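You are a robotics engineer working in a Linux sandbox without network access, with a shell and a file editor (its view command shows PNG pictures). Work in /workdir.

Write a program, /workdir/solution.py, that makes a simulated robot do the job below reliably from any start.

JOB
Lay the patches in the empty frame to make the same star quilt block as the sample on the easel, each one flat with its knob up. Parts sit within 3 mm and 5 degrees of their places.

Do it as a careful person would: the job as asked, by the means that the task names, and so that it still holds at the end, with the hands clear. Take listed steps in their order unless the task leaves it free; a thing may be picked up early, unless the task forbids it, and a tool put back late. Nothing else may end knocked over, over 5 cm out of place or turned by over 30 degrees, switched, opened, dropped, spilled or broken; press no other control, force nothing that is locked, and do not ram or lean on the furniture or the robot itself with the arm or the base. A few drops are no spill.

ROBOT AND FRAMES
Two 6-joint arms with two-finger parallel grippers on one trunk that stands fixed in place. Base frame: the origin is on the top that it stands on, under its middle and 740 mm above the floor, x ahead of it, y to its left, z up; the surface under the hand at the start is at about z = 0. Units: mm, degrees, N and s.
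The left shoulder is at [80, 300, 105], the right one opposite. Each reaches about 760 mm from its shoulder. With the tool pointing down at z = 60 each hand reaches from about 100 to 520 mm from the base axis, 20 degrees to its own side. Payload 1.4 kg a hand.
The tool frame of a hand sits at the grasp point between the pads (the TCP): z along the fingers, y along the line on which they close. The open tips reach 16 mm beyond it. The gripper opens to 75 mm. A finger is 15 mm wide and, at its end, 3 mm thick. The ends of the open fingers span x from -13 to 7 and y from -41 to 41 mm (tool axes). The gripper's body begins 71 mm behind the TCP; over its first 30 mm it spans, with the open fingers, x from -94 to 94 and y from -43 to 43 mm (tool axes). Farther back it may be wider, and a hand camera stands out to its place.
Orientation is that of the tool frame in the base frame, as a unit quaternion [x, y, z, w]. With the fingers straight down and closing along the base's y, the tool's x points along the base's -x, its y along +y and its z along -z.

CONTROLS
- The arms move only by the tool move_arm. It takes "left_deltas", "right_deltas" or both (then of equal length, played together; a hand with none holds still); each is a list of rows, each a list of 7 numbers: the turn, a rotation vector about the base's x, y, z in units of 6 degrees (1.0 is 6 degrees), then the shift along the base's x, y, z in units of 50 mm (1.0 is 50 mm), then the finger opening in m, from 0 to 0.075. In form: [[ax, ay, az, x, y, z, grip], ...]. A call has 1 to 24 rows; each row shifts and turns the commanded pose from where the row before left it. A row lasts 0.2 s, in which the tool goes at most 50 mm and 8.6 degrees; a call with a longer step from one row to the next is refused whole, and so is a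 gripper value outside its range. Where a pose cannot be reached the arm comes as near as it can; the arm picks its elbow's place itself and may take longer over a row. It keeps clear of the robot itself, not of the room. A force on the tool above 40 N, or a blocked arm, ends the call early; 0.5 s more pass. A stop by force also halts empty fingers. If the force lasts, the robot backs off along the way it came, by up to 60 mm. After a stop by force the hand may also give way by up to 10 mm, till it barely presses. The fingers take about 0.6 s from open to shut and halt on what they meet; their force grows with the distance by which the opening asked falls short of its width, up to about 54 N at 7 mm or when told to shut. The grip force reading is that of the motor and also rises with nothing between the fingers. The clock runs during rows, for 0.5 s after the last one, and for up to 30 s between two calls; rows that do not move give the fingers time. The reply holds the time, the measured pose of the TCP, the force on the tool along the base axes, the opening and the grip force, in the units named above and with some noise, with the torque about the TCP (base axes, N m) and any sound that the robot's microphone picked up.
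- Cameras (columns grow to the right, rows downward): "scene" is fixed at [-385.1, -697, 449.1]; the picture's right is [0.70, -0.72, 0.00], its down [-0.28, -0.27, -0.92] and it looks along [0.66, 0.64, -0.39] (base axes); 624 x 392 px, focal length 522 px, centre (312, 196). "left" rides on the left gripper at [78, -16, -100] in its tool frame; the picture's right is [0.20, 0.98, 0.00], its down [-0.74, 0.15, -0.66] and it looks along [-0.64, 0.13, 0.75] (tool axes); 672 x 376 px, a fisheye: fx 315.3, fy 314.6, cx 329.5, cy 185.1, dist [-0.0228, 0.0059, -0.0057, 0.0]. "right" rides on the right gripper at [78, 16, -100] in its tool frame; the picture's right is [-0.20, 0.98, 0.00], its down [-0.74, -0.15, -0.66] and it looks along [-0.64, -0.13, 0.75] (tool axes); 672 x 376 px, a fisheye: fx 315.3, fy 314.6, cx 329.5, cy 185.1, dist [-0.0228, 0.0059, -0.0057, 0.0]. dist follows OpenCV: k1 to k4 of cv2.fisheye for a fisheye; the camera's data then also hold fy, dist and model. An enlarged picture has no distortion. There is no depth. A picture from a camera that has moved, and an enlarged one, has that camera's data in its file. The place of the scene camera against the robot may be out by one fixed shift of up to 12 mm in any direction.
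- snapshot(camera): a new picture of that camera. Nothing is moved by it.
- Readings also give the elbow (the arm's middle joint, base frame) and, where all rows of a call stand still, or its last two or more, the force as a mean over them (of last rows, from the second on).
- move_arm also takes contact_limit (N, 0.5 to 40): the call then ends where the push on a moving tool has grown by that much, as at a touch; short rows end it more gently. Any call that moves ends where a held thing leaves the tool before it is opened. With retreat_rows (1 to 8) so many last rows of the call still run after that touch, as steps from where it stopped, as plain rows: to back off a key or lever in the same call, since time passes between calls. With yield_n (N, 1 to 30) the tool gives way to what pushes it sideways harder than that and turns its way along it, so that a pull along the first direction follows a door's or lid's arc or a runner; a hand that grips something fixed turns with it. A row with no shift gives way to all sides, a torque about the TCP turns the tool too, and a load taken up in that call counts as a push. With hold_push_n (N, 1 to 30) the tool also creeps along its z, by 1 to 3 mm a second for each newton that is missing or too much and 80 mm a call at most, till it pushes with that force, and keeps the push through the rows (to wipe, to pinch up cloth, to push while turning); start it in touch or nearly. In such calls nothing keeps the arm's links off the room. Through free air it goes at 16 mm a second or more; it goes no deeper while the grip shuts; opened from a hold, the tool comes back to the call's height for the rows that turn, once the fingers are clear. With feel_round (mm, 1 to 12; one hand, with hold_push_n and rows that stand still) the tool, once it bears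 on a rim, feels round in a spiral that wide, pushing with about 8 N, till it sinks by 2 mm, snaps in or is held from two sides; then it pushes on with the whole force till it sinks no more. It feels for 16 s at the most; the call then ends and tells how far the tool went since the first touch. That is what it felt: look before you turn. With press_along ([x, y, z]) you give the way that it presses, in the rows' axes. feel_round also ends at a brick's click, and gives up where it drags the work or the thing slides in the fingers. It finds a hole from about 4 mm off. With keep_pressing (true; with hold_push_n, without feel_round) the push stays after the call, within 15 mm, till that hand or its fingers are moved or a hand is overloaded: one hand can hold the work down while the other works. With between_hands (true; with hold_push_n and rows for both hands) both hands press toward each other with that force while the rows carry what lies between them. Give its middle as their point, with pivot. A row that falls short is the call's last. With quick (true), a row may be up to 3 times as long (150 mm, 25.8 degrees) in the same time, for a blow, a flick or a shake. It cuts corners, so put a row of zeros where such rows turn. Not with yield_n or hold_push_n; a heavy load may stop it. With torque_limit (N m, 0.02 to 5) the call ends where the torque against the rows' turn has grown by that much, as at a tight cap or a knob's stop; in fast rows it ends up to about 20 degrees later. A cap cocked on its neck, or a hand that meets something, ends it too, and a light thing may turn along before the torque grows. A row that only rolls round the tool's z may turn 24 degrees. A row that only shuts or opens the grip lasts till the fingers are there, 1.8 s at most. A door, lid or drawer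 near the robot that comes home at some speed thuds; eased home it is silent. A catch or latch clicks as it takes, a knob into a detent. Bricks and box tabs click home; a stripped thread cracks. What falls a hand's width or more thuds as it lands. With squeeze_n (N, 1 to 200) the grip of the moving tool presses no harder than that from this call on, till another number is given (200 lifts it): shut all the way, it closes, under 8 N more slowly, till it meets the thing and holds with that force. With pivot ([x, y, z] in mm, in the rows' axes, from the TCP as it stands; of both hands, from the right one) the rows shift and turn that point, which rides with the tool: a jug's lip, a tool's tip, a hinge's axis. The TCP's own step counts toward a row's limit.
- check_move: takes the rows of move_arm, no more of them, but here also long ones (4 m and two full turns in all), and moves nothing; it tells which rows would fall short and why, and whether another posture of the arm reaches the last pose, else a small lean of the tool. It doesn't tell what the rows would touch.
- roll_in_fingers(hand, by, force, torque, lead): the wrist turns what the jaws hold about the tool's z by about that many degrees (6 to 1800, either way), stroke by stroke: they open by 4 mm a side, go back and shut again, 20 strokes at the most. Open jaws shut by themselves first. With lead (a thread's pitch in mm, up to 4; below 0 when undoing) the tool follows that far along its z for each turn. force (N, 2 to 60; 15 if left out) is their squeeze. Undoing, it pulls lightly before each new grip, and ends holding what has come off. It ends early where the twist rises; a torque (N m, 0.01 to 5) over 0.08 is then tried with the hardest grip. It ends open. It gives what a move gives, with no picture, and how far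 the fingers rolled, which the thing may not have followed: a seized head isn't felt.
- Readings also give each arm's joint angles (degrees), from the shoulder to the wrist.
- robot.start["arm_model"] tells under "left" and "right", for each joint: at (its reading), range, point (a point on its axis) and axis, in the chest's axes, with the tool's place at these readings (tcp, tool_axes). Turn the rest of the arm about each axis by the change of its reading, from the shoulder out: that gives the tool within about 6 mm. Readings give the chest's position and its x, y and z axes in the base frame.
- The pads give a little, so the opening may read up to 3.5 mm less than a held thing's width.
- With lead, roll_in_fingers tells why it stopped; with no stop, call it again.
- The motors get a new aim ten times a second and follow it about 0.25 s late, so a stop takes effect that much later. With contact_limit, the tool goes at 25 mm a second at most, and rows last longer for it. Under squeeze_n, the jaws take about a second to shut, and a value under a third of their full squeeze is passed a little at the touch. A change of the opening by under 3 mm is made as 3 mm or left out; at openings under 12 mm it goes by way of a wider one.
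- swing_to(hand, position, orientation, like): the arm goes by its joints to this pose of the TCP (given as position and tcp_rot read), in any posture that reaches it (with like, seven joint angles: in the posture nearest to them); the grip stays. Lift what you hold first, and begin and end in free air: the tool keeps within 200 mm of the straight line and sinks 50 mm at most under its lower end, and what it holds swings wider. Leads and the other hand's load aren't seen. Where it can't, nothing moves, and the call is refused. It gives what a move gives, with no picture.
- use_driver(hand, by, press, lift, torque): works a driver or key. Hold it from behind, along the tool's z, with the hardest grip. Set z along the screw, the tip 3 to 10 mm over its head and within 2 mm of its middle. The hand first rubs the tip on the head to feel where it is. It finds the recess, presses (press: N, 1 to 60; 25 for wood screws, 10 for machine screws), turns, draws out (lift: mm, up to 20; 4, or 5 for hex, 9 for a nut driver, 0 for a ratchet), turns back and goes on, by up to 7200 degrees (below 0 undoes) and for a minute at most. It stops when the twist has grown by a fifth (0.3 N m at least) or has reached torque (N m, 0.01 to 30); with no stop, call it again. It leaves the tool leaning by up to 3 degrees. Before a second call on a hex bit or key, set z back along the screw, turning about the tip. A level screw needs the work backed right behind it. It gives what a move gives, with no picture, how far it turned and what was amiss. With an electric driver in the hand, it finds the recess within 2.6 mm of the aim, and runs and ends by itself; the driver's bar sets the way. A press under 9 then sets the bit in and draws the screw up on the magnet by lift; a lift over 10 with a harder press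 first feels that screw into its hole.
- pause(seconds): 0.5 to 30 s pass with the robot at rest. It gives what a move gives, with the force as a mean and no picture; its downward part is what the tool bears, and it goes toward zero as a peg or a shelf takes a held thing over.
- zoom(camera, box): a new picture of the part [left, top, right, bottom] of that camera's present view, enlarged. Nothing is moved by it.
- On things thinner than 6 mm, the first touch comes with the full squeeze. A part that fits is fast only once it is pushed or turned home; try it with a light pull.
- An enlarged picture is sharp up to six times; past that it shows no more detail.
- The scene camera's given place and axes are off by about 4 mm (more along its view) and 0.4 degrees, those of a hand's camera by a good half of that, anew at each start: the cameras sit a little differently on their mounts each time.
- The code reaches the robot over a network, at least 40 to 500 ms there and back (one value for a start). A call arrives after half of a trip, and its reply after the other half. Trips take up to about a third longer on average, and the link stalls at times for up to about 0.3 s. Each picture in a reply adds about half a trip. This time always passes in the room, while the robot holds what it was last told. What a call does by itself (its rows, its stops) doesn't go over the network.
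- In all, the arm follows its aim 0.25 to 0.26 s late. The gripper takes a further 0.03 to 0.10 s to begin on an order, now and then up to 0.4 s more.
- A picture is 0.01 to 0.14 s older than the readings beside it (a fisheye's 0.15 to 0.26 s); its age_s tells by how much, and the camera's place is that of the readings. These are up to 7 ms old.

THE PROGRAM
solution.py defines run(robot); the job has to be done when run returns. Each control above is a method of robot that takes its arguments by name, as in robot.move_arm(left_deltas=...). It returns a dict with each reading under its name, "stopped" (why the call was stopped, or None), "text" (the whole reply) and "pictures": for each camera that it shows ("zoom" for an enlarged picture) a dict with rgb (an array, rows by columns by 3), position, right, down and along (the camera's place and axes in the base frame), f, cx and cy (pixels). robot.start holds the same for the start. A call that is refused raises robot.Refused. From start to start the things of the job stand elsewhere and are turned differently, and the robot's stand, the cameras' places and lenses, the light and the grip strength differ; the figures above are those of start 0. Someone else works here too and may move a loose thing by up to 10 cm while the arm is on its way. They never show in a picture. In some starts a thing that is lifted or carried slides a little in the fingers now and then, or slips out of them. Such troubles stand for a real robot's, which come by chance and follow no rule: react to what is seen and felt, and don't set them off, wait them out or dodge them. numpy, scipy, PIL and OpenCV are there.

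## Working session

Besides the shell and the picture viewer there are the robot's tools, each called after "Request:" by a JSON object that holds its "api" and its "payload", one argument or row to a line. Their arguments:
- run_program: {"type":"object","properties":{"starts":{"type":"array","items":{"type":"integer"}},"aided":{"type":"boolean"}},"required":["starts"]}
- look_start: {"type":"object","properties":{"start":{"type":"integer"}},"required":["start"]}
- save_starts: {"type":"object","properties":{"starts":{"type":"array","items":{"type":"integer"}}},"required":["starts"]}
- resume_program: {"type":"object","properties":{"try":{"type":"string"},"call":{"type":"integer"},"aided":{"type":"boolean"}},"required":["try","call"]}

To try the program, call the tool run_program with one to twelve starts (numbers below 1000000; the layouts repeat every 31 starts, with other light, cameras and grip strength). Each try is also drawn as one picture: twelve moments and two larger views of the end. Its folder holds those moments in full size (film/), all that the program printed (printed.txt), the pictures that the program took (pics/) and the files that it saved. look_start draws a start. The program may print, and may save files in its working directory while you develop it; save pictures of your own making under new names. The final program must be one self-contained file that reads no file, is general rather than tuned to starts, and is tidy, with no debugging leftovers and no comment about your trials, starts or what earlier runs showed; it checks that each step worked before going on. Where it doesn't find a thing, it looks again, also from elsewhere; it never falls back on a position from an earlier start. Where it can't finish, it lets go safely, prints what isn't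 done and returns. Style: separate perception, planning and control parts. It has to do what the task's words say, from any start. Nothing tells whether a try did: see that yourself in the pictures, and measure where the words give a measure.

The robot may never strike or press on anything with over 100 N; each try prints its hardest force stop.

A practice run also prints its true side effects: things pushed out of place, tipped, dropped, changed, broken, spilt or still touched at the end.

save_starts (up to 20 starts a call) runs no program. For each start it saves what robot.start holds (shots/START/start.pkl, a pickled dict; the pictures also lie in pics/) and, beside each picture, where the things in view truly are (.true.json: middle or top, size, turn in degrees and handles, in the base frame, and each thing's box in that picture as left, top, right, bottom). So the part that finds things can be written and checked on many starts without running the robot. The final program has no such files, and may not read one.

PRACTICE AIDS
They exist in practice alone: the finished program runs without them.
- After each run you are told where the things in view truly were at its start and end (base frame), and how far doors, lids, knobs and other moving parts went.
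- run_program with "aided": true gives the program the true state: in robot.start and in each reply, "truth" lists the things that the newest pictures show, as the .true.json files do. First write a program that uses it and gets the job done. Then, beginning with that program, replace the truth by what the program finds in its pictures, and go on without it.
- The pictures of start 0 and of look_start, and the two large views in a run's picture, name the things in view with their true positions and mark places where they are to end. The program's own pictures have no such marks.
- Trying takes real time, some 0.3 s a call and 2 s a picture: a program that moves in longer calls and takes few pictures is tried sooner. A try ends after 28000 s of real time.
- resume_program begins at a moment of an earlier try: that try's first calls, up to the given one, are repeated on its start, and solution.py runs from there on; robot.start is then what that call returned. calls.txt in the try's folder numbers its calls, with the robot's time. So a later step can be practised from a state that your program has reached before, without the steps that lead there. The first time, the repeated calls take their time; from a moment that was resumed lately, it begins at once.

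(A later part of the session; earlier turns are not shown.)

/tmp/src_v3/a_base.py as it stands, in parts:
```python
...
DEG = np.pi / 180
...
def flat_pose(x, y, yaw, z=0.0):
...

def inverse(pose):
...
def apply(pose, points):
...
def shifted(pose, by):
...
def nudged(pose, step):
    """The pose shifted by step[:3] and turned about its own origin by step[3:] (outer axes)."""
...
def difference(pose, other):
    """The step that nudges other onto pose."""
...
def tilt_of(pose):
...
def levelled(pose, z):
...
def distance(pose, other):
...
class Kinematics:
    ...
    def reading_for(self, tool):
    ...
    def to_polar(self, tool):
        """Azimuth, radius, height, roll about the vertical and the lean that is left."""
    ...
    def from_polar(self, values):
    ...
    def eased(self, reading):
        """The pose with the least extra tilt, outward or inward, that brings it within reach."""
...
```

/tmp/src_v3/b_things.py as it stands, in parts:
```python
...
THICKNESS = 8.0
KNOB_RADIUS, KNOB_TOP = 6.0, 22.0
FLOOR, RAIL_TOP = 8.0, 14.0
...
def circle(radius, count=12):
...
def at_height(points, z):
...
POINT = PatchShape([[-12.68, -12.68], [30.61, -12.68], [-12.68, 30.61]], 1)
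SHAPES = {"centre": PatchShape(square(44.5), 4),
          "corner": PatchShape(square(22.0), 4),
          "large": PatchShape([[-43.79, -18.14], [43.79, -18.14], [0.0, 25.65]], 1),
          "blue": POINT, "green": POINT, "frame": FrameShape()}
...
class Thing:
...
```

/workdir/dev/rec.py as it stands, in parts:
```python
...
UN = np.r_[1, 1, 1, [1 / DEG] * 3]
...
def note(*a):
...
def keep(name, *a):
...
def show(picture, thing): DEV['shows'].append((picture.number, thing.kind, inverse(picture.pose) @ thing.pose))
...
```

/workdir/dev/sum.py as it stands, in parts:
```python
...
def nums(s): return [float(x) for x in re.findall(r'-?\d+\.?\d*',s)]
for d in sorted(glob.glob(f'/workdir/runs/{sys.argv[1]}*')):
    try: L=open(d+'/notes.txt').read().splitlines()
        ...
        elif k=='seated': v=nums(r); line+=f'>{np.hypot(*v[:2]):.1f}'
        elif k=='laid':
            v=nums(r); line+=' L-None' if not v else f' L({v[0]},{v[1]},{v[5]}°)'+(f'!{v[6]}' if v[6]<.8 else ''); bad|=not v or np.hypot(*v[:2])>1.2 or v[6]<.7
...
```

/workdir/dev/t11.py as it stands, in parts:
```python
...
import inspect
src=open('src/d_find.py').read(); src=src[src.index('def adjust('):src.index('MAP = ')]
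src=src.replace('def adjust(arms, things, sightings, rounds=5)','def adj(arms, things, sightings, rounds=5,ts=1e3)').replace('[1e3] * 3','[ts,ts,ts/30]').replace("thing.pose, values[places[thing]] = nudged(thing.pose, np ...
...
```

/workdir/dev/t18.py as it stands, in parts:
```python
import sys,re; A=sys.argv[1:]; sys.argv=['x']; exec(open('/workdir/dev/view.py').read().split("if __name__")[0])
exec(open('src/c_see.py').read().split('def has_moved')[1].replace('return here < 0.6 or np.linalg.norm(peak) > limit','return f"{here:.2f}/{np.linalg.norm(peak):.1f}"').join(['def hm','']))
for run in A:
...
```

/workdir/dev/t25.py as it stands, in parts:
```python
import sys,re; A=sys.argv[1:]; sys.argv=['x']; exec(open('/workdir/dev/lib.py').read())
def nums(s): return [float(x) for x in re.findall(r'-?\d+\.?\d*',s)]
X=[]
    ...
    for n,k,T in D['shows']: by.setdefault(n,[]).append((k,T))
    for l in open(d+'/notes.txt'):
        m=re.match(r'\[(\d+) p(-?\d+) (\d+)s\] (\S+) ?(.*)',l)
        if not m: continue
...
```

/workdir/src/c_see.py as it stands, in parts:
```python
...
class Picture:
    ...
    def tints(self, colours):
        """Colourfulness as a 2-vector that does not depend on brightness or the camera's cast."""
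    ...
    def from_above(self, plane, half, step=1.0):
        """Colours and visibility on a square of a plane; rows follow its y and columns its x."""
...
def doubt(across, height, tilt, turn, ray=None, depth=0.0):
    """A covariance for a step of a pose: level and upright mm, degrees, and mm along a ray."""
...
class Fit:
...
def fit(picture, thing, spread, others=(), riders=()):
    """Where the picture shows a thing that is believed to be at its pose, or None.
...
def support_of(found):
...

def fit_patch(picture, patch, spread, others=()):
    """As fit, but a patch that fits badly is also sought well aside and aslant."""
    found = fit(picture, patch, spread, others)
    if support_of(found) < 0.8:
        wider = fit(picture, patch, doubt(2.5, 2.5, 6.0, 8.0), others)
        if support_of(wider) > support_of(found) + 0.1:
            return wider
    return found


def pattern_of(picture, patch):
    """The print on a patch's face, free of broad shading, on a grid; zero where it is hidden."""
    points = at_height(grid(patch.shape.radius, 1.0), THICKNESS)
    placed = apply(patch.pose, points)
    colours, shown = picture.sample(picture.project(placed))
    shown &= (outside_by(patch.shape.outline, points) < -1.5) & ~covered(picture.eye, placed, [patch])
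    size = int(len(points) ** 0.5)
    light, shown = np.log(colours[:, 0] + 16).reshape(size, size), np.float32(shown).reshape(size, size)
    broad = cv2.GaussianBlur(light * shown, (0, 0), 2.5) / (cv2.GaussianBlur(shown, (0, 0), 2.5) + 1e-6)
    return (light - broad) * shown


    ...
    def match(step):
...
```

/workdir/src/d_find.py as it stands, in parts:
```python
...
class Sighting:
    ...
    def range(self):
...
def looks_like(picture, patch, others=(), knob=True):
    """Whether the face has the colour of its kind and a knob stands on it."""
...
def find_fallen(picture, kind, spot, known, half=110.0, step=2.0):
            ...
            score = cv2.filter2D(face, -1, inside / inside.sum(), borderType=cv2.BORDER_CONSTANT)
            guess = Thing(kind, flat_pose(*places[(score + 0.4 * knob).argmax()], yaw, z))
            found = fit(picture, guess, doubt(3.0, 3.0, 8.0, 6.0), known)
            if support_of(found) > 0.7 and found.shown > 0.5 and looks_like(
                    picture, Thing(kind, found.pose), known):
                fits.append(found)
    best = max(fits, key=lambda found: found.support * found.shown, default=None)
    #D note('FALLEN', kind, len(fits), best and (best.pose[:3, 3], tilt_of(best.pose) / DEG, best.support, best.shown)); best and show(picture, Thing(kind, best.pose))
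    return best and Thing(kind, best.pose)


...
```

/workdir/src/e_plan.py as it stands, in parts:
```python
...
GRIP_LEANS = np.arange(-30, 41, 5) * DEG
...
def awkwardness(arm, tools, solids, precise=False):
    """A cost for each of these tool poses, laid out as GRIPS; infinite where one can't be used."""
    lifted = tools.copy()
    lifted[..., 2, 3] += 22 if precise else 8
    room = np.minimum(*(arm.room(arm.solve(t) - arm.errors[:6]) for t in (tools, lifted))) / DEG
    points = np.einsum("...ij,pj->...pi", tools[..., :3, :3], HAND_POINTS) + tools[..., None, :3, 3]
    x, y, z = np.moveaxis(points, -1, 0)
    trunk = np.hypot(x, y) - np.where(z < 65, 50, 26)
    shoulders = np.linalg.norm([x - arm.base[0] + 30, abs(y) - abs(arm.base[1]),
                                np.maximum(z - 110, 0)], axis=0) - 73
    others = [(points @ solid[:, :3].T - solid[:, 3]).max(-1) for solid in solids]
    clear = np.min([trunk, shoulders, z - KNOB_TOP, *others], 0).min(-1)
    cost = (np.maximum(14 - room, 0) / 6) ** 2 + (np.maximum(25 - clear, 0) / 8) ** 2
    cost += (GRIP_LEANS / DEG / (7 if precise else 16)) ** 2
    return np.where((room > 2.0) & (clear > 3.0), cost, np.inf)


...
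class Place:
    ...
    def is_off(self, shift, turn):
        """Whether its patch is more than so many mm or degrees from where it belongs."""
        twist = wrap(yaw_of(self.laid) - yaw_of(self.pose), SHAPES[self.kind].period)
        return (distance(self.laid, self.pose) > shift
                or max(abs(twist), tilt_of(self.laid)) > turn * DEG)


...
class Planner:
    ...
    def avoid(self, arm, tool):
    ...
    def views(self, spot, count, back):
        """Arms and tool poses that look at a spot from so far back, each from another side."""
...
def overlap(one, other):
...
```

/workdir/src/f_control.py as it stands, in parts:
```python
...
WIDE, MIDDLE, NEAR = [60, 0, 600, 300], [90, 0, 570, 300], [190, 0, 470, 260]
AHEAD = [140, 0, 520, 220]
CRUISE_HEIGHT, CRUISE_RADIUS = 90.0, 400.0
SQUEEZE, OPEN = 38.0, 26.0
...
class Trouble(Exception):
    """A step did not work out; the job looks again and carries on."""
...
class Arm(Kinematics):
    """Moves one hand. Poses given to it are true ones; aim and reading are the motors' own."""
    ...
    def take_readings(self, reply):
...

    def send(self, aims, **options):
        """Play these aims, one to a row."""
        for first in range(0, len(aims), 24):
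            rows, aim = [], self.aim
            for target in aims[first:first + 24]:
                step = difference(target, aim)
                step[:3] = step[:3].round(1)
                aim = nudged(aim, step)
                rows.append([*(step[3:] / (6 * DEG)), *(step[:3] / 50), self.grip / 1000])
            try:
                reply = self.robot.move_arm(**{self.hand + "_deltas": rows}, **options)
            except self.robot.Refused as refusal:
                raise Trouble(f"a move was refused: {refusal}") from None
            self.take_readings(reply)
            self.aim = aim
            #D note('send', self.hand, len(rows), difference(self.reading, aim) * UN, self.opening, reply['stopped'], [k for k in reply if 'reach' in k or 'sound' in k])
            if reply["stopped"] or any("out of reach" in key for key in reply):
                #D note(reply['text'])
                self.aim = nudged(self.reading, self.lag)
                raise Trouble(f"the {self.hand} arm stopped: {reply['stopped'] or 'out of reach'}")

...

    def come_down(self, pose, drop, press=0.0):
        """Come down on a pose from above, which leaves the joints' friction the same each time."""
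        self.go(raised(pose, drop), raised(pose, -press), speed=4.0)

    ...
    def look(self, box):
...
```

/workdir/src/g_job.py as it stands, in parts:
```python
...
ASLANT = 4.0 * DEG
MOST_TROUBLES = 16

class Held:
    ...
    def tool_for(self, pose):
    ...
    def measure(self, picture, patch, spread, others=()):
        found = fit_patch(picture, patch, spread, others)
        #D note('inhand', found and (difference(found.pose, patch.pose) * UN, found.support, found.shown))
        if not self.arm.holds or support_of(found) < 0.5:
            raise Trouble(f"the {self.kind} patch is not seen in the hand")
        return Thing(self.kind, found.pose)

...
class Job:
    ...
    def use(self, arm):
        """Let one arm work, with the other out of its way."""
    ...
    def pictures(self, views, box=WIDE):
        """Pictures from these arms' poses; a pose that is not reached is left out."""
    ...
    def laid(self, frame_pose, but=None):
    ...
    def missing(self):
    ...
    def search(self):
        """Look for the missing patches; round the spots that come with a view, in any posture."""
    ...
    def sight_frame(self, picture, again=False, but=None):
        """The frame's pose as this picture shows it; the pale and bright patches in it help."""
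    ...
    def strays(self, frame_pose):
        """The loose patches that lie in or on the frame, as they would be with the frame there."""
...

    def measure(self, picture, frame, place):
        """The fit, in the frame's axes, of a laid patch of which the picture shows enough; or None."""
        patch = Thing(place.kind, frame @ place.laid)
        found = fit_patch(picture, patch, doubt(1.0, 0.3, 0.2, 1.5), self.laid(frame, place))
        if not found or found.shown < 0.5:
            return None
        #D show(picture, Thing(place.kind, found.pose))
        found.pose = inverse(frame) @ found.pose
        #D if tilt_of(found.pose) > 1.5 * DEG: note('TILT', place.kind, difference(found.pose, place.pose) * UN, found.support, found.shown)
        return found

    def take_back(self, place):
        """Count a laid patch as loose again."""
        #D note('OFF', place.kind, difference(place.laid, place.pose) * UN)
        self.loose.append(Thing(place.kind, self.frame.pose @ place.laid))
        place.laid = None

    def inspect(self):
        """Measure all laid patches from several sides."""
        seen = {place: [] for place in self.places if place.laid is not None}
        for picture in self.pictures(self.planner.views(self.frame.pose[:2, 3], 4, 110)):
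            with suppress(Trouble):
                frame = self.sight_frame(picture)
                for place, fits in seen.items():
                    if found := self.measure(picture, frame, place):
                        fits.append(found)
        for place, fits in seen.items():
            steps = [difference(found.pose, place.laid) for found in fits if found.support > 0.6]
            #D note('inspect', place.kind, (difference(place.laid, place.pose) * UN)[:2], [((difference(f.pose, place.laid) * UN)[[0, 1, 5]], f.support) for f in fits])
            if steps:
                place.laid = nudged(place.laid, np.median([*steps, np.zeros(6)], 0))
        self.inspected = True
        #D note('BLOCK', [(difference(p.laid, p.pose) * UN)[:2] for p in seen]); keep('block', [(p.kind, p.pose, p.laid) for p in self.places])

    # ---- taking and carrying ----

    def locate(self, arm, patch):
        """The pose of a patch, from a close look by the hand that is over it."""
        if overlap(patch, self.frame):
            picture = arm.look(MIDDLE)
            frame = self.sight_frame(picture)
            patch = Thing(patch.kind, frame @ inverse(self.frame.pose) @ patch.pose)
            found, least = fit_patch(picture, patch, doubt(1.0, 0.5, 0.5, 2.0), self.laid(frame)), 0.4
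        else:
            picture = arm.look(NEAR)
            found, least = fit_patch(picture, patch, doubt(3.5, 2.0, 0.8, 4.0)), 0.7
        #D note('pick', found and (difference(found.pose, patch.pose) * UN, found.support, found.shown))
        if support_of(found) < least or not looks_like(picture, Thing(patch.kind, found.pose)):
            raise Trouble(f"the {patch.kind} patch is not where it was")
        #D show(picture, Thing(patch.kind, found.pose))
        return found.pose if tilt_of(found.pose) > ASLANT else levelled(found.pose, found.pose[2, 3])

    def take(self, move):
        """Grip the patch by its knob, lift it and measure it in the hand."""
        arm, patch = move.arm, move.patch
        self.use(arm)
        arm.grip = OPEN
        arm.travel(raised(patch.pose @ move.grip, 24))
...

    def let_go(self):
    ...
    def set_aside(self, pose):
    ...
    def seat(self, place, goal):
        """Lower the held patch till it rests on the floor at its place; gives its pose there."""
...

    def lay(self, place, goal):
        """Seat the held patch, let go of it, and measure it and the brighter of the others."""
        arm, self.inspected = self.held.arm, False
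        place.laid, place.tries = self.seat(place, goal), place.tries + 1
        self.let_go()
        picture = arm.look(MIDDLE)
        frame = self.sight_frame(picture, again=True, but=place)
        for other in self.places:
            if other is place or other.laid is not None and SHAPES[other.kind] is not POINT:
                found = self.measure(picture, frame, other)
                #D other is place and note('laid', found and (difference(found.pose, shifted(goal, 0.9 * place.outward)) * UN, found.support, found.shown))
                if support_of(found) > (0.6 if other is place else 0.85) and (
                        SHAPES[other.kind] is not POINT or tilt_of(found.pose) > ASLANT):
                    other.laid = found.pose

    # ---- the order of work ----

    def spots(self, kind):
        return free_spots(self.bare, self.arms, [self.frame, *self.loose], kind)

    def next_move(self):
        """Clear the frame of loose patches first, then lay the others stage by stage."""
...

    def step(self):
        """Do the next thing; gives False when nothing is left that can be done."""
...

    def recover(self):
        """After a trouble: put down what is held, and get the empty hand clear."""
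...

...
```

View /workdir/dev/t.jpg

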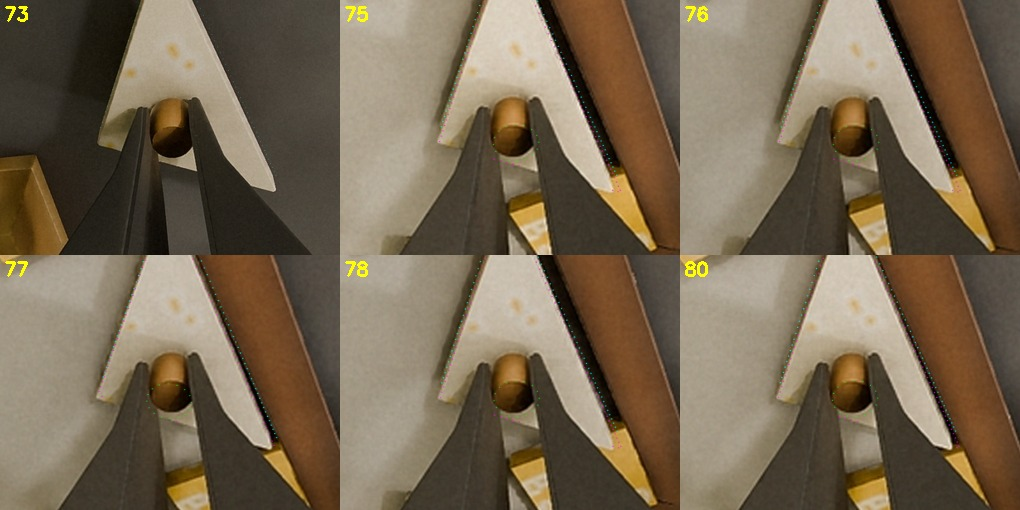

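```bash
cd /workdir; python3 - <<'E'
def sub(f,a,b):
    s=open(f).read(); assert s.count(a)==1,(f,a,s.count(a)); open(f,'w').write(s.replace(a,b))
def between(f,a,b,new):
    s=open(f).read(); i=s.index(a); j=s.index(b,i); open(f,'w').write(s[:i]+new+s[j:])
f='src/c_see.py'
between(f,'def fit_patch(','def pattern_of','''def fit_knob(picture, patch, reach=5.0, step=0.25):
    """Where a level patch is by its knob's silhouette, for when its own edges lie in dark seams."""
    top = patch.pose @ flat_pose(0, 0, 0, KNOB_TOP - 0.3)
    eye, half = apply(inverse(top), picture.eye), reach + 20
    shrink = eye[2] / (eye[2] + KNOB_TOP - THICKNESS)
    foot = eye[:2] * (1 - shrink)
    length = np.linalg.norm(foot)
    colours, shown = picture.from_above(top, half, step)
    middle = slice(int((half - 10) / step), int((half + 10) / step))
    if length > 18 or not shown[middle, middle].all():
        return None
    image = np.dstack([40 * np.log(colours[..., 0] + 16), 60 * picture.tints(colours)])
    dy, dx = np.gradient(cv2.GaussianBlur(np.float32(image), (0, 0), 1.0), step, axis=(0, 1))
    side = foot[::-1] * [1, -1] / length
    marks = [((KNOB_RADIUS - 0.2) * out, out) for out in circle(1.0, 36)]
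    marks += [(foot + shrink * KNOB_RADIUS * out, out) for out in circle(1.0, 36) if out @ foot > 0]
    marks += [(share * foot + KNOB_RADIUS * (1 - share * (1 - shrink)) * out, out)
              for share in np.arange(1, length) / length for out in (side, -side)]
    score, size = 0, int(2 * reach / step) + 1
    for place, (x, y) in marks:
        across, along = (np.linalg.norm(change, axis=2) for change in (dx * x + dy * y, dx * y - dy * x))
        edge = np.float32(np.maximum(across - along, 0) / (across + 6) * shown)
        score = score + cv2.getRectSubPix(edge, (size, size), tuple((half + place) / step))
    _, best, _, place = cv2.minMaxLoc(score / len(marks))
    pose = patch.pose @ flat_pose(*(np.array(place) * step - reach), 0)
    return Fit(pose, None, min(best / 0.35, 1.0), 1.0)


''')
f='src/d_find.py'
sub(f,'''    return best and Thing(kind, best.pose)
''','''    if best and tilt_of(best.pose) < 6 * DEG:
        best.pose = levelled(best.pose, best.pose[2, 3])
    return best and Thing(kind, best.pose)
''')
f='src/e_plan.py'
sub(f,'''    clear = np.min([trunk, shoulders, z - KNOB_TOP, *others], 0).min(-1)
    cost = (np.maximum(14 - room, 0) / 6) ** 2 + (np.maximum(25 - clear, 0) / 8) ** 2
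    cost += (GRIP_LEANS / DEG / (7 if precise else 16)) ** 2
    return np.where((room > 2.0) & (clear > 3.0), cost, np.inf)''','''    body, clear = np.minimum(trunk, shoulders).min(-1), np.min([z - KNOB_TOP, *others], 0).min(-1)
    cost = (np.maximum(14 - room, 0) / 6) ** 2 + (GRIP_LEANS / DEG / (7 if precise else 16)) ** 2
    cost += (np.maximum(25 - np.minimum(body, clear), 0) / 8) ** 2
    # The robot's own body is known only roughly here; its controller has the last word on that.
    return np.where((room > 2.0) & (clear > 3.0) & (body > -12.0), cost, np.inf)''')
sub(f,'''        return (distance(self.laid, self.pose) > shift
                or max(abs(twist), tilt_of(self.laid)) > turn * DEG)''','''        return distance(self.laid, self.pose) > shift or abs(twist) > turn * DEG''')
f='src/f_control.py'
between(f,'    def send(self','    def come_down','''    def rows_to(self, aims):
        """The rows that lead through these aims, and the aim at which they end."""
        rows, aim = [], self.aim
        for target in aims:
            step = difference(target, aim)
            step[:3] = step[:3].round(1)
            aim = nudged(aim, step)
            rows.append([*(step[3:] / (6 * DEG)), *(step[:3] / 50), self.grip / 1000])
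        return {self.hand + "_deltas": rows}, aim

    def send(self, aims, **options):
        """Play these aims, one to a row."""
        for first in range(0, len(aims), MOST_ROWS):
            rows, aim = self.rows_to(aims[first:first + MOST_ROWS])
            try:
                reply = self.robot.move_arm(**rows, **options)
            except self.robot.Refused as refusal:
                raise Trouble(f"a move was refused: {refusal}") from None
            self.take_readings(reply)
            self.aim = aim
            #D note('send', self.hand, len(aims), difference(self.reading, aim) * UN, self.opening, reply['stopped'], [k for k in reply if 'reach' in k or 'sound' in k])
            if reply["stopped"] or any("out of reach" in key for key in reply):
                #D note(reply['text'])
                self.aim = nudged(self.reading, self.lag)
                raise Trouble(f"the {self.hand} arm stopped: {reply['stopped'] or 'out of reach'}")

    def arcs(self, waypoints, speed):
        """Aims that pass through these on arcs about the arm's axis, so many mm apart."""
        aims, here = [], self.to_polar(self.aim)
        for there in map(self.to_polar, waypoints):
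            change = abs(there - here)
            length = np.linalg.norm([change[0] * max(here[1], there[1]), change[1], change[2]])
            turn = change[0] + np.linalg.norm(change[3:])
            count = int(max(length / speed, turn / (6.5 * DEG))) + 1
            aims += [self.eased(self.from_polar(here + (there - here) * (k + 1) / count))
                     for k in range(count)]
            here = there
        return aims

    def follow(self, waypoints, speed):
        aims = self.arcs(waypoints, speed)
        self.send(aims + aims[-1:])

    def aim_for(self, pose):
        return nudged(self.reading_for(pose), self.lag)

    def go(self, *poses, speed=30.0):
        self.follow(map(self.aim_for, poses), speed)

    def way_to(self, pose):
        """Waypoints over the top of all that lies on the table, and of the robot's own mounts."""
        way = []
        for end in (self.to_polar(self.pose), self.to_polar(pose)):
            cramped = end[1] < CRUISE_RADII[0] or -np.sign(self.base[1]) * end[0] > 70 * DEG
            high = np.r_[end[:2], max(end[2], MOUNT_HEIGHT if cramped else CRUISE_HEIGHT), end[3:]]
            way.append([high, np.r_[end[0], np.clip(end[1], *CRUISE_RADII), high[2:]]])
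        if distance(self.pose, pose) < 100:
            way = [way[0][:1], way[1][:1]]
        return [*map(self.from_polar, way[0] + way[1][::-1]), pose]

    def travel(self, pose):
        self.goal = pose
        self.go(*self.way_to(pose))

    def can_reach(self, pose):
        """Whether the controller would take the hand to this pose, and a little way round it."""
        around = [self.eased(self.aim_for(shifted(pose, by))) for by in at_height(circle(3.0, 4), 0)]
        aims = self.arcs(map(self.aim_for, self.way_to(pose)), 30.0)
        aims = aims[::-(len(aims) // (MOST_ROWS - len(around)) + 1)][::-1]
        try:
            reply = self.robot.check_move(**self.rows_to(aims + around)[0])
        except self.robot.Refused:
            return True
        #D if "fall short" in reply["text"]: note('NOREACH', len(aims), reply["text"][16:120])
        return "fall short" not in reply["text"]

''')
sub(f,'CRUISE_HEIGHT, CRUISE_RADIUS = 90.0, 400.0','MOST_ROWS = 24\nCRUISE_HEIGHT, MOUNT_HEIGHT, CRUISE_RADII = 90.0, 130.0, (170.0, 400.0)')
f='src/g_job.py'
sub(f,'''        found = fit_patch(picture, patch, spread, others)
        #D note('inhand\'''','''        found = fit(picture, patch, spread, others)
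        if support_of(found) < 0.8:
            wider = fit(picture, patch, doubt(2.5, 2.5, 6.0, 8.0), others)
            if support_of(wider) > support_of(found) + 0.1:
                found = wider
        #D note('inhand\'''')
between(f,'    def measure(self, picture, frame, place)','    # ---- taking','''    def measure(self, picture, frame, place):
        """The fit, in the frame's axes, of a laid patch of which the picture shows enough; or None."""
        patch, others = Thing(place.kind, frame @ place.laid), self.laid(frame, place)
        if patch.shape is POINT:
            found = fit_knob(picture, patch)
        else:
            found = fit(picture, patch, doubt(1.0, 0.3, 0.2, 1.5), others + self.strays(frame))
        if not found or found.shown < 0.5:
            return None
        #D show(picture, Thing(place.kind, found.pose))
        if not looks_like(picture, Thing(place.kind, found.pose), others):
            found.support = 0.0
        found.pose = levelled(inverse(frame) @ found.pose, FLOOR)
        return found

    def inspect(self):
        """Measure the laid patches from several sides; where views disagree, one is not lying flat."""
        seen = {place: [] for place in self.places if place.laid is not None}
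        for picture in self.pictures(self.planner.views(self.frame.pose[:2, 3], 5, 100)):
            with suppress(Trouble):
                frame = self.sight_frame(picture)
                for place, fits in seen.items():
                    if found := self.measure(picture, frame, place):
                        fits.append(found)
        for place, fits in seen.items():
            steps = [difference(found.pose, place.laid) for found in fits if found.support > 0.6]
            #D note('inspect', place.kind, (difference(place.laid, place.pose) * UN)[:2], [((difference(f.pose, place.laid) * UN)[[0, 1, 5]], f.support) for f in fits])
            middle = np.median([*steps, np.zeros(6)], 0)
            agreeing = sum(np.hypot(*(step - middle)[:2]) < 1.3 for step in steps)
            place.laid = nudged(place.laid, middle)
            if len(fits) > 1 and agreeing < len(fits) / 2 and place.tries < MOST_TRIES:
                #D note('UNCLEAR', place.kind, place.pose[:2, 3])
                self.last_seen, place.laid = (self.frame.pose @ place.laid)[:2, 3], None
        self.inspected, self.unfound = True, 0
        #D note('BLOCK', [(difference(p.laid, p.pose) * UN)[:2] for p in seen if p.laid is not None]); keep('block', [(p.kind, p.pose, p.laid) for p in self.places])

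''')
between(f,'    def locate(','    def take(','''    def locate(self, arm, patch):
        """The pose of a patch, from a close look by the hand that is over it."""
        aslant = tilt_of(patch.pose) > ASLANT
        if overlap(patch, self.frame):
            picture = arm.look(MIDDLE)
            frame = self.sight_frame(picture)
            patch = Thing(patch.kind, frame @ inverse(self.frame.pose) @ patch.pose)
            spread, others, least = doubt(1.2, 1.0, 1.0, 2.0), self.laid(frame), 0.4
        else:
            picture = arm.look(NEAR)
            spread, others, least = doubt(3.5, 2.0, 0.8, 4.0), [], 0.7
        found = fit(picture, patch, spread + aslant * doubt(1.5, 1.5, 3.0, 2.0), others)
        #D note('pick', found and (difference(found.pose, patch.pose) * UN, found.support, found.shown))
        if support_of(found) < least or not looks_like(picture, Thing(patch.kind, found.pose)):
            raise Trouble(f"the {patch.kind} patch is not where it was")
        #D show(picture, Thing(patch.kind, found.pose))
        return found.pose if aslant else levelled(found.pose, found.pose[2, 3])

''')
between(f,'    def lay(self','    # ---- the order','''    def lay(self, place, goal):
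        """Seat the held patch, let go of it, and see that it has stayed and shifted no other."""
        arm, self.inspected = self.held.arm, False
        place.laid, place.tries = self.seat(place, goal), place.tries + 1
        self.let_go()
        picture, stayed = arm.look(MIDDLE), False
        frame = self.sight_frame(picture, again=True, but=place)
        for other in self.places:
            if other is place or other.laid is not None and SHAPES[other.kind] is not POINT:
                found = self.measure(picture, frame, other)
                #D other is place and note('laid', found and (difference(found.pose, place.laid) * UN, found.support, found.shown))
                if support_of(found) > (0.65 if other is place else 0.85):
                    if other is not place or (stayed := distance(found.pose, place.laid) < 2.0):
                        other.laid = found.pose
        if not stayed:
            self.inspect()

''')
between(f,'    def step(self','    def recover','''    def reachable_move(self):
        """The best move whose grip the controller can get to."""
        move = self.next_move()
        for _ in range(40):
            if move is None:
                break
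            self.use(move.arm)
            if move.arm.can_reach(move.patch.pose @ move.grip):
                break
            self.planner.avoid(move.arm, move.patch.pose @ move.grip)
            move = self.next_move()
        return move

    def step(self):
        """Do the next thing; gives False when nothing is left that can be done."""
        if len(self.missing()) > self.unfound:
            self.search()
        off = [place for place in self.places if place.laid is not None
               and place.tries < MOST_TRIES and place.is_off(2.4, 3.5)]
        if off and not self.strays(self.frame.pose):
            #D note('OFF', off[0].kind, difference(off[0].laid, off[0].pose) * UN)
            self.loose.append(Thing(off[0].kind, self.frame.pose @ off[0].laid))
            off[0].laid = None
        move = self.reachable_move()
        if move is None:
            if self.inspected:
                return False
            self.inspect()
            return True
        #D note('MOVE', move.patch.kind, move.arm.hand, move.cost, move.patch.pose[:2, 3], move.goal[:2, 3], 'lay' if move.place else 'relay', 'lean', np.arcsin(-move.grip[2, 0]) / DEG)
        self.take(move)
        if move.place:
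            self.lay(move.place, move.goal)
        else:
            self.set_aside(move.goal)
        return True

''')
sub(f,'MOST_TROUBLES = 16','MOST_TROUBLES, MOST_TRIES = 16, 4')
E
cat > dev/x_faults.py <<'E'
# practice only: let go of the held patch at chosen moments, to try the recovery
_travel, _take, _line_up = Arm.travel, Job.take, Job.line_up
FAULT = dict(n=0, now=None, job=None, rng=None)
def drop(arm):
    arm.grip = 20.0; arm.send([arm.aim] * 2); arm.grip = 0.0; arm.send([arm.aim] * 4)
    note('DROP', FAULT['now'], (arm.pose @ FAULT['job'].held.in_tool)[:3, 3]); FAULT['now'] = None
    raise Trouble('dropped')
def take(self, move):
    FAULT['now'] = None; FAULT['job'] = self
    if FAULT['rng'] is None: FAULT['rng'] = np.random.default_rng(int(self.loose[0].pose[0, 3] * 100) % 1000)
    _take(self, move); FAULT['n'] += 1
    if move.place and FAULT['n'] % 4 == 0 and FAULT['n'] < 26: FAULT['now'] = str(FAULT['rng'].choice(['way', 'way', 'over', 'over', 'hover']))
def travel(self, pose):
    if FAULT['now'] in ('way', 'over') and FAULT['job'].held:
        aims = self.arcs(map(self.aim_for, self.way_to(pose)), 30.0); r = FAULT['rng']
        if FAULT['now'] == 'way': k = r.integers(2, len(aims))
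        else: k = r.choice([i for i, a in enumerate(aims) if distance(a, FAULT['job'].frame.pose) < 125]) + 1
        self.send(aims[:k]); drop(self)
    _travel(self, pose)
def line_up(self, pose, frame):
    if FAULT['now'] == 'hover':
        arm = self.held.arm; arm.come_down(self.held.tool_for(frame @ shifted(pose, np.r_[FAULT['rng'].normal(0, 2.5, 2), 0])), 5); drop(arm)
    return _line_up(self, pose, frame)
Arm.travel, Job.take, Job.line_up = travel, take, line_up
E
sed -i "s/elif k=='laid':/elif k=='laid':/" dev/sum.py; python3 dev/build.py dev dev/x_faults.py
```

```text
1947 lines
```

Request:
{"api": "run_program", "payload": {
  "starts": [39,73,33,34],
  "aided": true
}}

```text
start 39: the program ran to its end; ended at 3798 s after 1428 calls; force stops 0; side effects: none; picture: runs/022_start39/film.png
truly, at the start (base frame, mm): centre patch middle [406.0, 140.0, 11.0], turned -151.0 degrees; blue point patch middle [28.0, 93.0, 11.0], turned -23.0 degrees; blue point patch middle [-18.0, -212.0, 11.0], turned -141.0 degrees; blue point patch middle [552.0, 184.0, 11.0], turned -118.0 degrees; green point patch middle [457.0, -255.0, 11.0], turned 84.0 degrees; green point patch middle [271.0, 127.0, 11.0], turned -107.0 degrees; green point patch middle [105.0, -72.0, 11.0], turned -157.0 degrees; green point patch middle [368.0, -267.0, 11.0], turned 140.0 degrees; large triangle patch middle [379.0, 319.0, 11.0], turned -100.0 degrees; large triangle patch middle [358.0, -475.0, 11.0], turned -37.0 degrees; large triangle patch middle [399.0, -371.0, 11.0], turned -96.0 degrees; large triangle patch middle [441.0, -164.0, 11.0], turned 8.0 degrees; corner patch middle [491.0, -333.0, 11.0], turned -56.0 degrees; corner patch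 middle [201.0, 277.0, 11.0], turned 5.0 degrees; corner patch middle [282.0, 285.0, 11.0], turned 112.0 degrees; corner patch middle [213.0, -273.0, 11.0], turned -174.0 degrees
truly, at the end (base frame, mm): centre patch middle [261.0, -52.0, 19.0], turned -180.0 degrees; blue point patch middle [285.0, -118.0, 19.0], turned -180.0 degrees; blue point patch middle [238.0, 15.0, 19.0], turned 0.0 degrees; blue point patch middle [327.0, -27.0, 19.0], turned -90.0 degrees; blue point patch middle [194.0, -74.0, 19.0], turned 90.0 degrees; green point patch middle [237.0, -119.0, 19.0], turned -180.0 degrees; green point patch middle [327.0, -75.0, 19.0], turned -90.0 degrees; green point patch middle [193.0, -27.0, 19.0], turned 90.0 degrees; green point patch middle [283.0, 15.0, 19.0], turned 1.0 degrees; large triangle patch middle [328.0, -49.0, 19.0], turned -90.0 degrees; large triangle patch middle [261.0, -119.0, 19.0], turned -180.0 degrees; large triangle patch middle [259.0, 18.0, 19.0], turned 0.0 degrees; large triangle patch middle [191.0, -51.0, 19.0], turned 90.0 degrees; corner patch middle [328.0, -118.0, 19.0], turned 90.0 degrees; corner patch middle [192.0, 18.0, 19.0], turned 90.0 degrees; corner patch middle [328.0, 18.0, 19.0], turned 90.0 degrees
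laid 17 worst 2.3

start 73: the program ran to its end; ended at 3771 s after 1303 calls; force stops 0; side effects: none; picture: runs/022_start73/film.png
truly, at the start (base frame, mm): centre patch middle [537.0, -101.0, 11.0], turned -101.0 degrees; blue point patch middle [155.0, -349.0, 11.0], turned -74.0 degrees; blue point patch middle [510.0, -204.0, 11.0], turned -136.0 degrees; blue point patch middle [326.0, -490.0, 11.0], turned 89.0 degrees; green point patch middle [424.0, -504.0, 11.0], turned -162.0 degrees; green point patch middle [319.0, -124.0, 11.0], turned 133.0 degrees; green point patch middle [438.0, 149.0, 11.0], turned -123.0 degrees; green point patch middle [90.0, -594.0, 11.0], turned 107.0 degrees; large triangle patch middle [536.0, 21.0, 11.0], turned 94.0 degrees; large triangle patch middle [296.0, -578.0, 11.0], turned -148.0 degrees; large triangle patch middle [175.0, -679.0, 11.0], turned 179.0 degrees; large triangle patch middle [510.0, -475.0, 11.0], turned 102.0 degrees; corner patch middle [494.0, -696.0, 11.0], turned -165.0 degrees; corner patch middle [342.0, 42.0, 11.0], turned -103.0 degrees; corner patch middle [130.0, 137.0, 11.0], turned 120.0 degrees; corner patch middle [311.0, -730.0, 11.0], turned -151.0 degrees
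truly, at the end (base frame, mm): centre patch middle [309.0, -300.0, 19.0], turned -180.0 degrees; blue point patch middle [155.0, -349.0, 11.0], turned -74.0 degrees; blue point patch middle [490.0, -202.0, 17.0], turned -27.0 degrees; blue point patch middle [243.0, -324.0, 19.0], turned 91.0 degrees; blue point patch middle [287.0, -232.0, 19.0], turned 0.0 degrees; green point patch middle [333.0, -232.0, 19.0], turned 0.0 degrees; green point patch middle [376.0, -324.0, 19.0], turned -90.0 degrees; green point patch middle [286.0, -367.0, 19.0], turned 179.0 degrees; green point patch middle [242.0, -277.0, 19.0], turned 90.0 degrees; large triangle patch middle [310.0, -369.0, 19.0], turned -180.0 degrees; large triangle patch middle [378.0, -299.0, 19.0], turned -90.0 degrees; large triangle patch middle [242.0, -301.0, 19.0], turned 90.0 degrees; large triangle patch middle [310.0, -231.0, 19.0], turned 0.0 degrees; corner patch middle [378.0, -368.0, 19.0], turned 90.0 degrees; corner patch middle [378.0, -232.0, 19.0], turned 180.0 degrees; corner patch middle [242.0, -232.0, 19.0], turned -180.0 degrees
Not done: a move was refused: row 23 steps farther than a row can; nothing moved.
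Not done: a blue patch is not in the frame.
Not done: a blue patch is not in the frame.
laid 15 worst 1.8

start 33: the program ran to its end; ended at 2076 s after 770 calls; force stops 0; side effects: none; picture: runs/022_start33/film.png
truly, at the start (base frame, mm): centre patch middle [560.0, 208.0, 11.0], turned 27.0 degrees; blue point patch middle [269.0, 159.0, 11.0], turned -47.0 degrees; blue point patch middle [299.0, -276.0, 11.0], turned 12.0 degrees; blue point patch middle [443.0, 166.0, 11.0], turned -166.0 degrees; blue point patch middle [190.0, -180.0, 11.0], turned -98.0 degrees; green point patch middle [457.0, -407.0, 11.0], turned 60.0 degrees; green point patch middle [538.0, 446.0, 11.0], turned -39.0 degrees; green point patch middle [494.0, 85.0, 11.0], turned -92.0 degrees; green point patch middle [115.0, 0.0, 11.0], turned -102.0 degrees; large triangle patch middle [337.0, 448.0, 11.0], turned 138.0 degrees; large triangle patch middle [484.0, -162.0, 11.0], turned 146.0 degrees; large triangle patch middle [265.0, -433.0, 11.0], turned 6.0 degrees; large triangle patch middle [490.0, -43.0, 11.0], turned 171.0 degrees; corner patch middle [460.0, -261.0, 11.0], turned -94.0 degrees; corner patch middle [395.0, 298.0, 11.0], turned -7.0 degrees; corner patch middle [256.0, 307.0, 11.0], turned 97.0 degrees
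truly, at the end (base frame, mm): centre patch middle [560.0, 208.0, 11.0], turned 27.0 degrees; blue point patch middle [269.0, 159.0, 11.0], turned -47.0 degrees; blue point patch middle [299.0, -276.0, 11.0], turned 12.0 degrees; blue point patch middle [443.0, 166.0, 11.0], turned -166.0 degrees; blue point patch middle [190.0, -180.0, 11.0], turned -98.0 degrees; green point patch middle [457.0, -407.0, 11.0], turned 60.0 degrees; green point patch middle [538.0, 446.0, 11.0], turned -39.0 degrees; green point patch middle [494.0, 85.0, 11.0], turned -92.0 degrees; green point patch middle [115.0, 0.0, 11.0], turned -102.0 degrees; large triangle patch middle [378.0, -1.0, 19.0], turned -90.0 degrees; large triangle patch middle [389.0, -96.0, 26.0], turned 126.0 degrees; large triangle patch middle [309.0, 68.0, 19.0], turned 0.0 degrees; large triangle patch middle [490.0, -43.0, 11.0], turned 171.0 degrees; corner patch middle [242.0, -68.0, 19.0], turned 0.0 degrees; corner patch middle [378.0, 68.0, 19.0], turned -90.0 degrees; corner patch middle [242.0, 65.0, 19.0], turned 180.0 degrees
Not done: the large patch is not where it was.
Not done: a centre patch is not in the frame.
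Not done: a green patch is not in the frame.
Not done: a blue patch is not in the frame.
Not done: a green patch is not in the frame.
Not done: a blue patch is not in the frame.
Not done: a large patch is not in the frame.
Not done: a green patch is not in the frame.
Not done: a blue patch is not in the frame.
Not done: a large patch is not in the frame.
Not done: a green patch is not in the frame.
Not done: a blue patch is not in the frame.
laid 6 worst 1.5

start 34: the program ran to its end; ended at 1980 s after 798 calls; force stops 0; side effects: none; picture: runs/022_start34/film.png
truly, at the start (base frame, mm): centre patch middle [541.0, 170.0, 11.0], turned -76.0 degrees; blue point patch middle [134.0, 76.0, 11.0], turned -58.0 degrees; blue point patch middle [179.0, -315.0, 11.0], turned 16.0 degrees; blue point patch middle [412.0, 192.0, 11.0], turned 177.0 degrees; blue point patch middle [151.0, -86.0, 11.0], turned 14.0 degrees; green point patch middle [178.0, -459.0, 11.0], turned 62.0 degrees; green point patch middle [512.0, 23.0, 11.0], turned 91.0 degrees; green point patch middle [139.0, 9.0, 11.0], turned 86.0 degrees; large triangle patch middle [482.0, 295.0, 11.0], turned -132.0 degrees; large triangle patch middle [382.0, -280.0, 11.0], turned -69.0 degrees; large triangle patch middle [516.0, -255.0, 11.0], turned 113.0 degrees; large triangle patch middle [495.0, -117.0, 11.0], turned -2.0 degrees; corner patch middle [290.0, -235.0, 11.0], turned 0.0 degrees; corner patch middle [266.0, 131.0, 11.0], turned 112.0 degrees; corner patch middle [229.0, 399.0, 11.0], turned -68.0 degrees; corner patch middle [414.0, -442.0, 11.0], turned -136.0 degrees
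truly, at the end (base frame, mm): centre patch middle [312.0, -48.0, 19.0], turned -93.0 degrees; blue point patch middle [134.0, 76.0, 11.0], turned -58.0 degrees; blue point patch middle [179.0, -315.0, 11.0], turned 16.0 degrees; blue point patch middle [412.0, 192.0, 11.0], turned 177.0 degrees; blue point patch middle [151.0, -86.0, 11.0], turned 14.0 degrees; green point patch middle [178.0, -459.0, 11.0], turned 62.0 degrees; green point patch middle [113.0, 177.0, 11.0], turned 51.0 degrees; green point patch middle [512.0, 23.0, 11.0], turned 91.0 degrees; green point patch middle [253.0, -21.0, 13.0], turned -171.0 degrees; large triangle patch middle [310.0, 19.0, 19.0], turned 0.0 degrees; large triangle patch middle [379.0, -50.0, 19.0], turned -90.0 degrees; large triangle patch middle [310.0, -119.0, 19.0], turned -180.0 degrees; large triangle patch middle [244.0, -52.0, 19.0], turned 93.0 degrees; corner patch middle [242.0, -118.0, 19.0], turned -180.0 degrees; corner patch middle [378.0, 18.0, 19.0], turned 90.0 degrees; corner patch middle [243.0, 18.0, 19.0], turned 0.0 degrees
Not done: the fingers missed the knob.
Not done: a green patch is not in the frame.
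Not done: a blue patch is not in the frame.
Not done: a green patch is not in the frame.
Not done: a blue patch is not in the frame.
Not done: a green patch is not in the frame.
Not done: a blue patch is not in the frame.
Not done: a green patch is not in the frame.
Not done: a blue patch is not in the frame.
laid 9 worst 1.1
```

```bash
cd /workdir; export OMP_NUM_THREADS=1 OPENBLAS_NUM_THREADS=1; cat > dev/ev.py <<'E'
"""ev.py RUNGLOB: only the unusual events of a run"""
import sys,glob,re
for d in sorted(glob.glob(f'/workdir/runs/{sys.argv[1]}*')):
    print('==',d[14:]); out=[]; last=None; n=0
    for l in open(d+'/notes.txt'):
        m=re.match(r'\[(\d+) p(-?\d+) (\d+)s\] (\S+) ?(.*)',l)
        if not m: continue
        c,p,t,k,r=m.groups(); v=[float(x) for x in re.findall(r'-?\d+\.?\d*',r)]; s=None
        if len(sys.argv)>2 and not int(sys.argv[2])<=int(p)<=int(sys.argv[3]): continue
        if k=='MOVE': w=r.split(); s=f'\n{c}/p{p} {w[0][:3]}{w[1][0].upper()}{"*" if "relay" in r else ""}({v[1]:.0f},{v[2]:.0f})'
        elif k=='DROP': s=f'DROP {r.split()[0]}({v[0]:.0f},{v[1]:.0f},{v[2]:.0f})'
        elif k=='FALLEN': s='f-' if 'None' in r else f'F[p{p} ({v[1]:.0f},{v[2]:.0f},{v[3]:.0f}) {v[4]:.0f}° {v[5]} {v[6]}]'
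        elif k=='TROUBLE' and r!='dropped': s='T:'+r.replace('the ','').replace('patch ','')[:34]
        elif k in('OFF','UNCLEAR'): s=k+' '+r[:26]
        elif k=='search': s='s'
        elif k=='NOREACH': s='NR'
        elif k=='BLOCK': s='INSPECT'
        elif k=='down' and v[2]>3.5: s='blocked'
        elif k=='pick' and (not v or v[6]<.75): s=f'pk[p{p} {v[6] if v else None}]'
        if s and s==last and s[0]!='\n': n+=1; out[-1]=f'{s}x{n}'
        elif s: out.append(s); last,n=s,1
    print('\n'.join(x for x in ' '.join(out).split('\n') if len(x.split())>2))
E
python3 dev/ev.py 022 | cut -c1-260
```

```text
== 022_start33
115/p39 corR(204,-338) DROP hover(374,-64,20) F[p43 (375,-65,9) 1° 1.0 1.0] s 
134/p43 corR(376,-67) blocked 
207/p65 larR(478,-169) DROP way(382,-97,66) f- s F[p69 (436,-33,14) 15° 0.71 0.95] s 
228/p69 larL(436,-34) pk[p70 0.29] T:large is not where it was f- s f- s f- s f- sx41 F[p115 (250,48,12) 49° 0.96 0.69] s 
363/p115 larL(252,47) pk[p116 0.29] T:large is not where it was F[p117 (258,59,-4) 40° 0.8 0.73] s 
372/p117 larR(259,59) pk[p118 0.18] T:large is not where it was F[p119 (245,62,11) 39° 0.73 0.92] s 
383/p119 larR(246,62) pk[p120 0.35] T:large is not where it was F[p121 (257,56,-4) 37° 0.84 0.71] s 
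394/p121 larR(259,56) pk[p122 0.39] T:large is not where it was F[p123 (248,61,12) 43° 0.76 0.83] s 
405/p123 larR(250,61) pk[p124 0.14] T:large is not where it was F[p125 (254,60,4) 24° 0.8 0.54] s 
415/p125 larL(255,60) pk[p126 0.42] T:fingers do not get down beside kno f- s f- s F[p129 (251,54,17) 12° 0.79 0.5] s 
430/p129 larL(252,54) pk[p130 0.42] T:fingers missed knob f- s f- s F[p133 (236,50,14) 31° 0.72 0.77] s 
450/p133 larL(238,49) pk[p134 0.27] T:large is not where it was F[p135 (254,50,-4) 40° 0.82 0.75] s 
460/p135 larR(254,51) pk[p136 0.13] T:large is not where it was f- s f- s f- s f- sx41 F[p181 (252,54,5) 44° 0.9 0.65] s 
600/p181 larL(254,52) pk[p182 0.07] T:large is not where it was f- s f- s f- s f- sx41 F[p227 (252,49,2) 51° 0.91 0.67] s 
739/p227 larL(254,47) pk[p228 0.24] T:large is not where it was f- s f- s F[p231 (308,105,1) 22° 0.72 0.62] s 
754/p231 larR(309,105) pk[p232 0.15] T:large is not where it was F[p233 (249,57,12) 39° 0.78 0.86] s 
765/p233 larR(250,58) pk[p234 0.2] T:large is not where it was
== 022_start34
114/p40 corR(401,-444) DROP over(364,-117,63) F[p43 (365,-116,7) 6° 1.0 1.0] s 
207/p66 larR(484,-116) DROP hover(226,-44,20) 
323/p97 greL(138,19) DROP over(237,-3,82) f- s F[p101 (238,-16,15) 5° 0.72 0.89] s 
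346/p101 greL(239,-16) pk[p102 0.61] T:green is not where it was f- s f- s f- s f- sx41 f- s f- s F[p149 (242,-20,16) 3° 0.73 0.89] s 
503/p149 greR(243,-20) pk[p150 0.6] T:green is not where it was f- s F[p152 (238,-15,14) 5° 0.73 0.89] s 
515/p152 greR(240,-16) pk[p153 0.47] T:green is not where it was F[p154 (250,-13,-0) 1° 0.7 0.51] s 
524/p154 greL(252,-14) pk[p155 0.54] T:green is not where it was F[p156 (238,-13,6) 19° 0.79 0.54] s 
537/p156 greL(240,-14) pk[p157 0.71] T:fingers do not get down beside kno F[p158 (244,-14,-2) 22° 0.9 0.58] s 
552/p158 greL(246,-14) pk[p159 0.59] T:fingers do not get down beside kno F[p160 (237,-16,16) 11° 0.71 1.0] s 
565/p160 greR(239,-17) pk[p161 0.54] T:fingers missed knob F[p162 (240,-18,15) 13° 0.74 0.86] s 
575/p162 greR(242,-19) pk[p163 0.6] T:green is not where it was F[p164 (239,-14,7) 3° 0.7 0.61] s 
584/p164 greL(240,-14) pk[p165 0.44] T:green is not where it was f- s f- s f- s f- sx41 f- s f- s F[p212 (226,-2,9) 1° 0.71 0.72] s 
741/p212 greR(226,-2) pk[p213 0.45] T:fingers missed knob f- s f- s F[p216 (242,-11,14) 17° 0.71 0.82] s 
758/p216 greL(243,-11) pk[p217 0.36] T:green is not where it was F[p218 (235,-18,14) 3° 0.71 1.0] s 
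769/p218 greR(237,-19) T:fingers missed knob f- s f- s f- s F[p223 (225,-3,17) 9° 0.82 0.83] s 
790/p223 greL(227,-4) pk[p224 0.46] T:fingers missed knob
== 022_start39
139/p52 corR(485,-323) pk[p53 0.01] T:corner is not where it was s 
167/p60 corR(459,-413) DROP over(322,-116,60) F[p63 (321,-117,17) 6° 1.0 1.0] s 
268/p87 larR(432,-152) DROP over(336,-81,62) f- s f- s f- s f- sx41 f- s F[p135 (338,-81,17) 1° 0.94 1.0] s 
494/p155 greL(246,126) DROP over(273,40,64) s 
510/p158 greL(84,-66) INSPECT 
581/p180 bluL(18,-123) T:fingers do not get down beside kno F[p182 (20,-125,9) 5° 0.82 0.93] s 
596/p182 greL(265,80) INSPECT 
635/p193 greR(360,-248) DROP over(339,-91,64) F[p196 (345,-92,7) 4° 0.78 1.0] s 
651/p196 greR(345,-93) OFF green [ 1.6  2.5  0.   0.  
678/p203 greL(281,16) INSPECT 
722/p215 greR(459,-238) INSPECT 
760/p226 bluR(20,-125) DROP over(189,5,69) f- s f- s f- s F[p232 (195,5,15) 4° 0.7 0.61] s 
792/p232 bluL(195,7) pk[p233 0.42] T:fingers do not get down beside kno F[p234 (210,12,20) 5° 0.71 0.94] s 
804/p234 bluR(211,13) pk[p235 0.35] T:blue is not where it was f- s f- s f- s f- sx41 F[p280 (214,15,12) 9° 0.92 0.92] s 
965/p280 bluR(214,14) pk[p281 0.74] T:blue is not where it was f- s F[p283 (195,4,17) 7° 0.71 0.78] s 
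978/p283 bluL(196,7) pk[p284 0.36] T:blue is not where it was f- s F[p286 (210,14,19) 5° 0.76 0.94] s 
990/p286 bluR(211,14) pk[p287 0.69] T:right arm stopped: stopped in row  f- s F[p289 (204,-9,17) 5° 0.76 0.88] s 
1007/p289 bluL(205,-6) pk[p290 0.49] T:blue is not where it was f- s f- s f- s f- sx41 f- s f- s F[p337 (210,14,-2) 5° 0.73 0.57] s 
1169/p337 bluL(210,13) pk[p338 0.47] T:blue is not where it was F[p339 (208,-4,8) 0° 0.8 0.68] s 
1180/p339 bluR(208,-5) T:fingers do not get down beside kno F[p341 (208,-7,18) 5° 0.72 0.85] s 
1190/p341 bluR(207,-7) blocked INSPECT OFF green [ 1.5 -4.7  0.   0.  
1234/p355 greR(192,-19) INSPECT 
1269/p366 bluR(-0,83) INSPECT NR 
1327/p381 bluR(187,-225) INSPECT OFF large [-1.2 -2.1  0.   0.  
1365/p393 larL(177,-49) OFF blue [ 1.2 -2.3  0.   0.   
1389/p401 bluL(284,-105) pk[p402 0.68] INSPECT
== 022_start73
76/p31 corR(124,140) pk[p32 0.73] 
172/p58 larR(176,-687) pk[p59 0.68] T:large is not where it was s 
200/p66 larR(504,-473) DROP over(325,-245,64) F[p69 (327,-242,10) 12° 0.94 1.0] s 
282/p87 cenR(532,-98) DROP over(318,-289,64) F[p90 (319,-288,14) 6° 0.96 0.94] s 
298/p90 cenR(319,-288) pk[p91 0.74] 
315/p96 greR(316,-110) INSPECT 
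371/p115 bluR(506,-190) DROP way(404,-210,62) f- s f- s f- s f- sx41 f- s f- s f- s f- s 
513/p165 greR(413,-496) INSPECT sx40 f- s f- s F[p219 (376,-259,14) 4° 0.71 0.81] s 
657/p219 bluR(374,-260) pk[p220 0.61] T:fingers missed knob f- s f- s f- s f- sx41 f- s f- s f- s f- s 
794/p268 bluR(332,-498) INSPECT sx40 F[p320 (386,-249,9) 22° 0.78 0.57] s 
933/p320 bluR(386,-250) pk[p321 0.41] T:blue is not where it was f- s f- s f- s f- sx41 f- s f- s F[p368 (385,-257,7) 7° 0.7 0.75] s 
1064/p368 bluR(384,-258) pk[p369 0.56] T:blue is not where it was f- s F[p371 (366,-247,11) 7° 0.71 0.82] s 
1073/p371 bluR(365,-248) pk[p372 0.6] T:blue is not where it was f- s F[p374 (368,-249,16) 1° 0.74 0.9] s 
1083/p374 bluR(366,-249) pk[p375 0.71] T:fingers missed knob f- s f- s f- s F[p379 (370,-266,10) 7° 0.71 0.88] s 
1102/p379 bluR(369,-267) pk[p380 0.68] OFF large [ 0.7 -2.8  0.   0.  
1123/p385 larR(379,-301) DROP hover(381,-293,17) OFF blue [ 1.4 -2.6  0.   0.   
1145/p389 bluR*(366,-269) pk[p390 0.58] T:blue is not where it was f- s f- s f- s F[p394 (472,-201,1) 18° 0.79 0.86] s 
1181/p400 greR(94,-588) INSPECT 
1211/p411 bluR(472,-200) pk[p412 0.43] T:blue is not where it was F[p413 (580,-311,15) 11° 0.73 0.89] s 
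1236/p416 greR(379,62) DROP hover(276,-359,20) F[p420 (274,-356,16) 7° 0.94 0.97] s 
1256/p420 greR(273,-356) T:fingers missed knob F[p422 (276,-358,10) 7° 0.94 1.0] s 
1266/p422 greR(276,-358) INSPECT 
1296/p433 bluR(142,-344) T:right arm stopped: out of reach 
1301/p433 bluR*(142,-344) T:a move was refused: row 23 steps f
```

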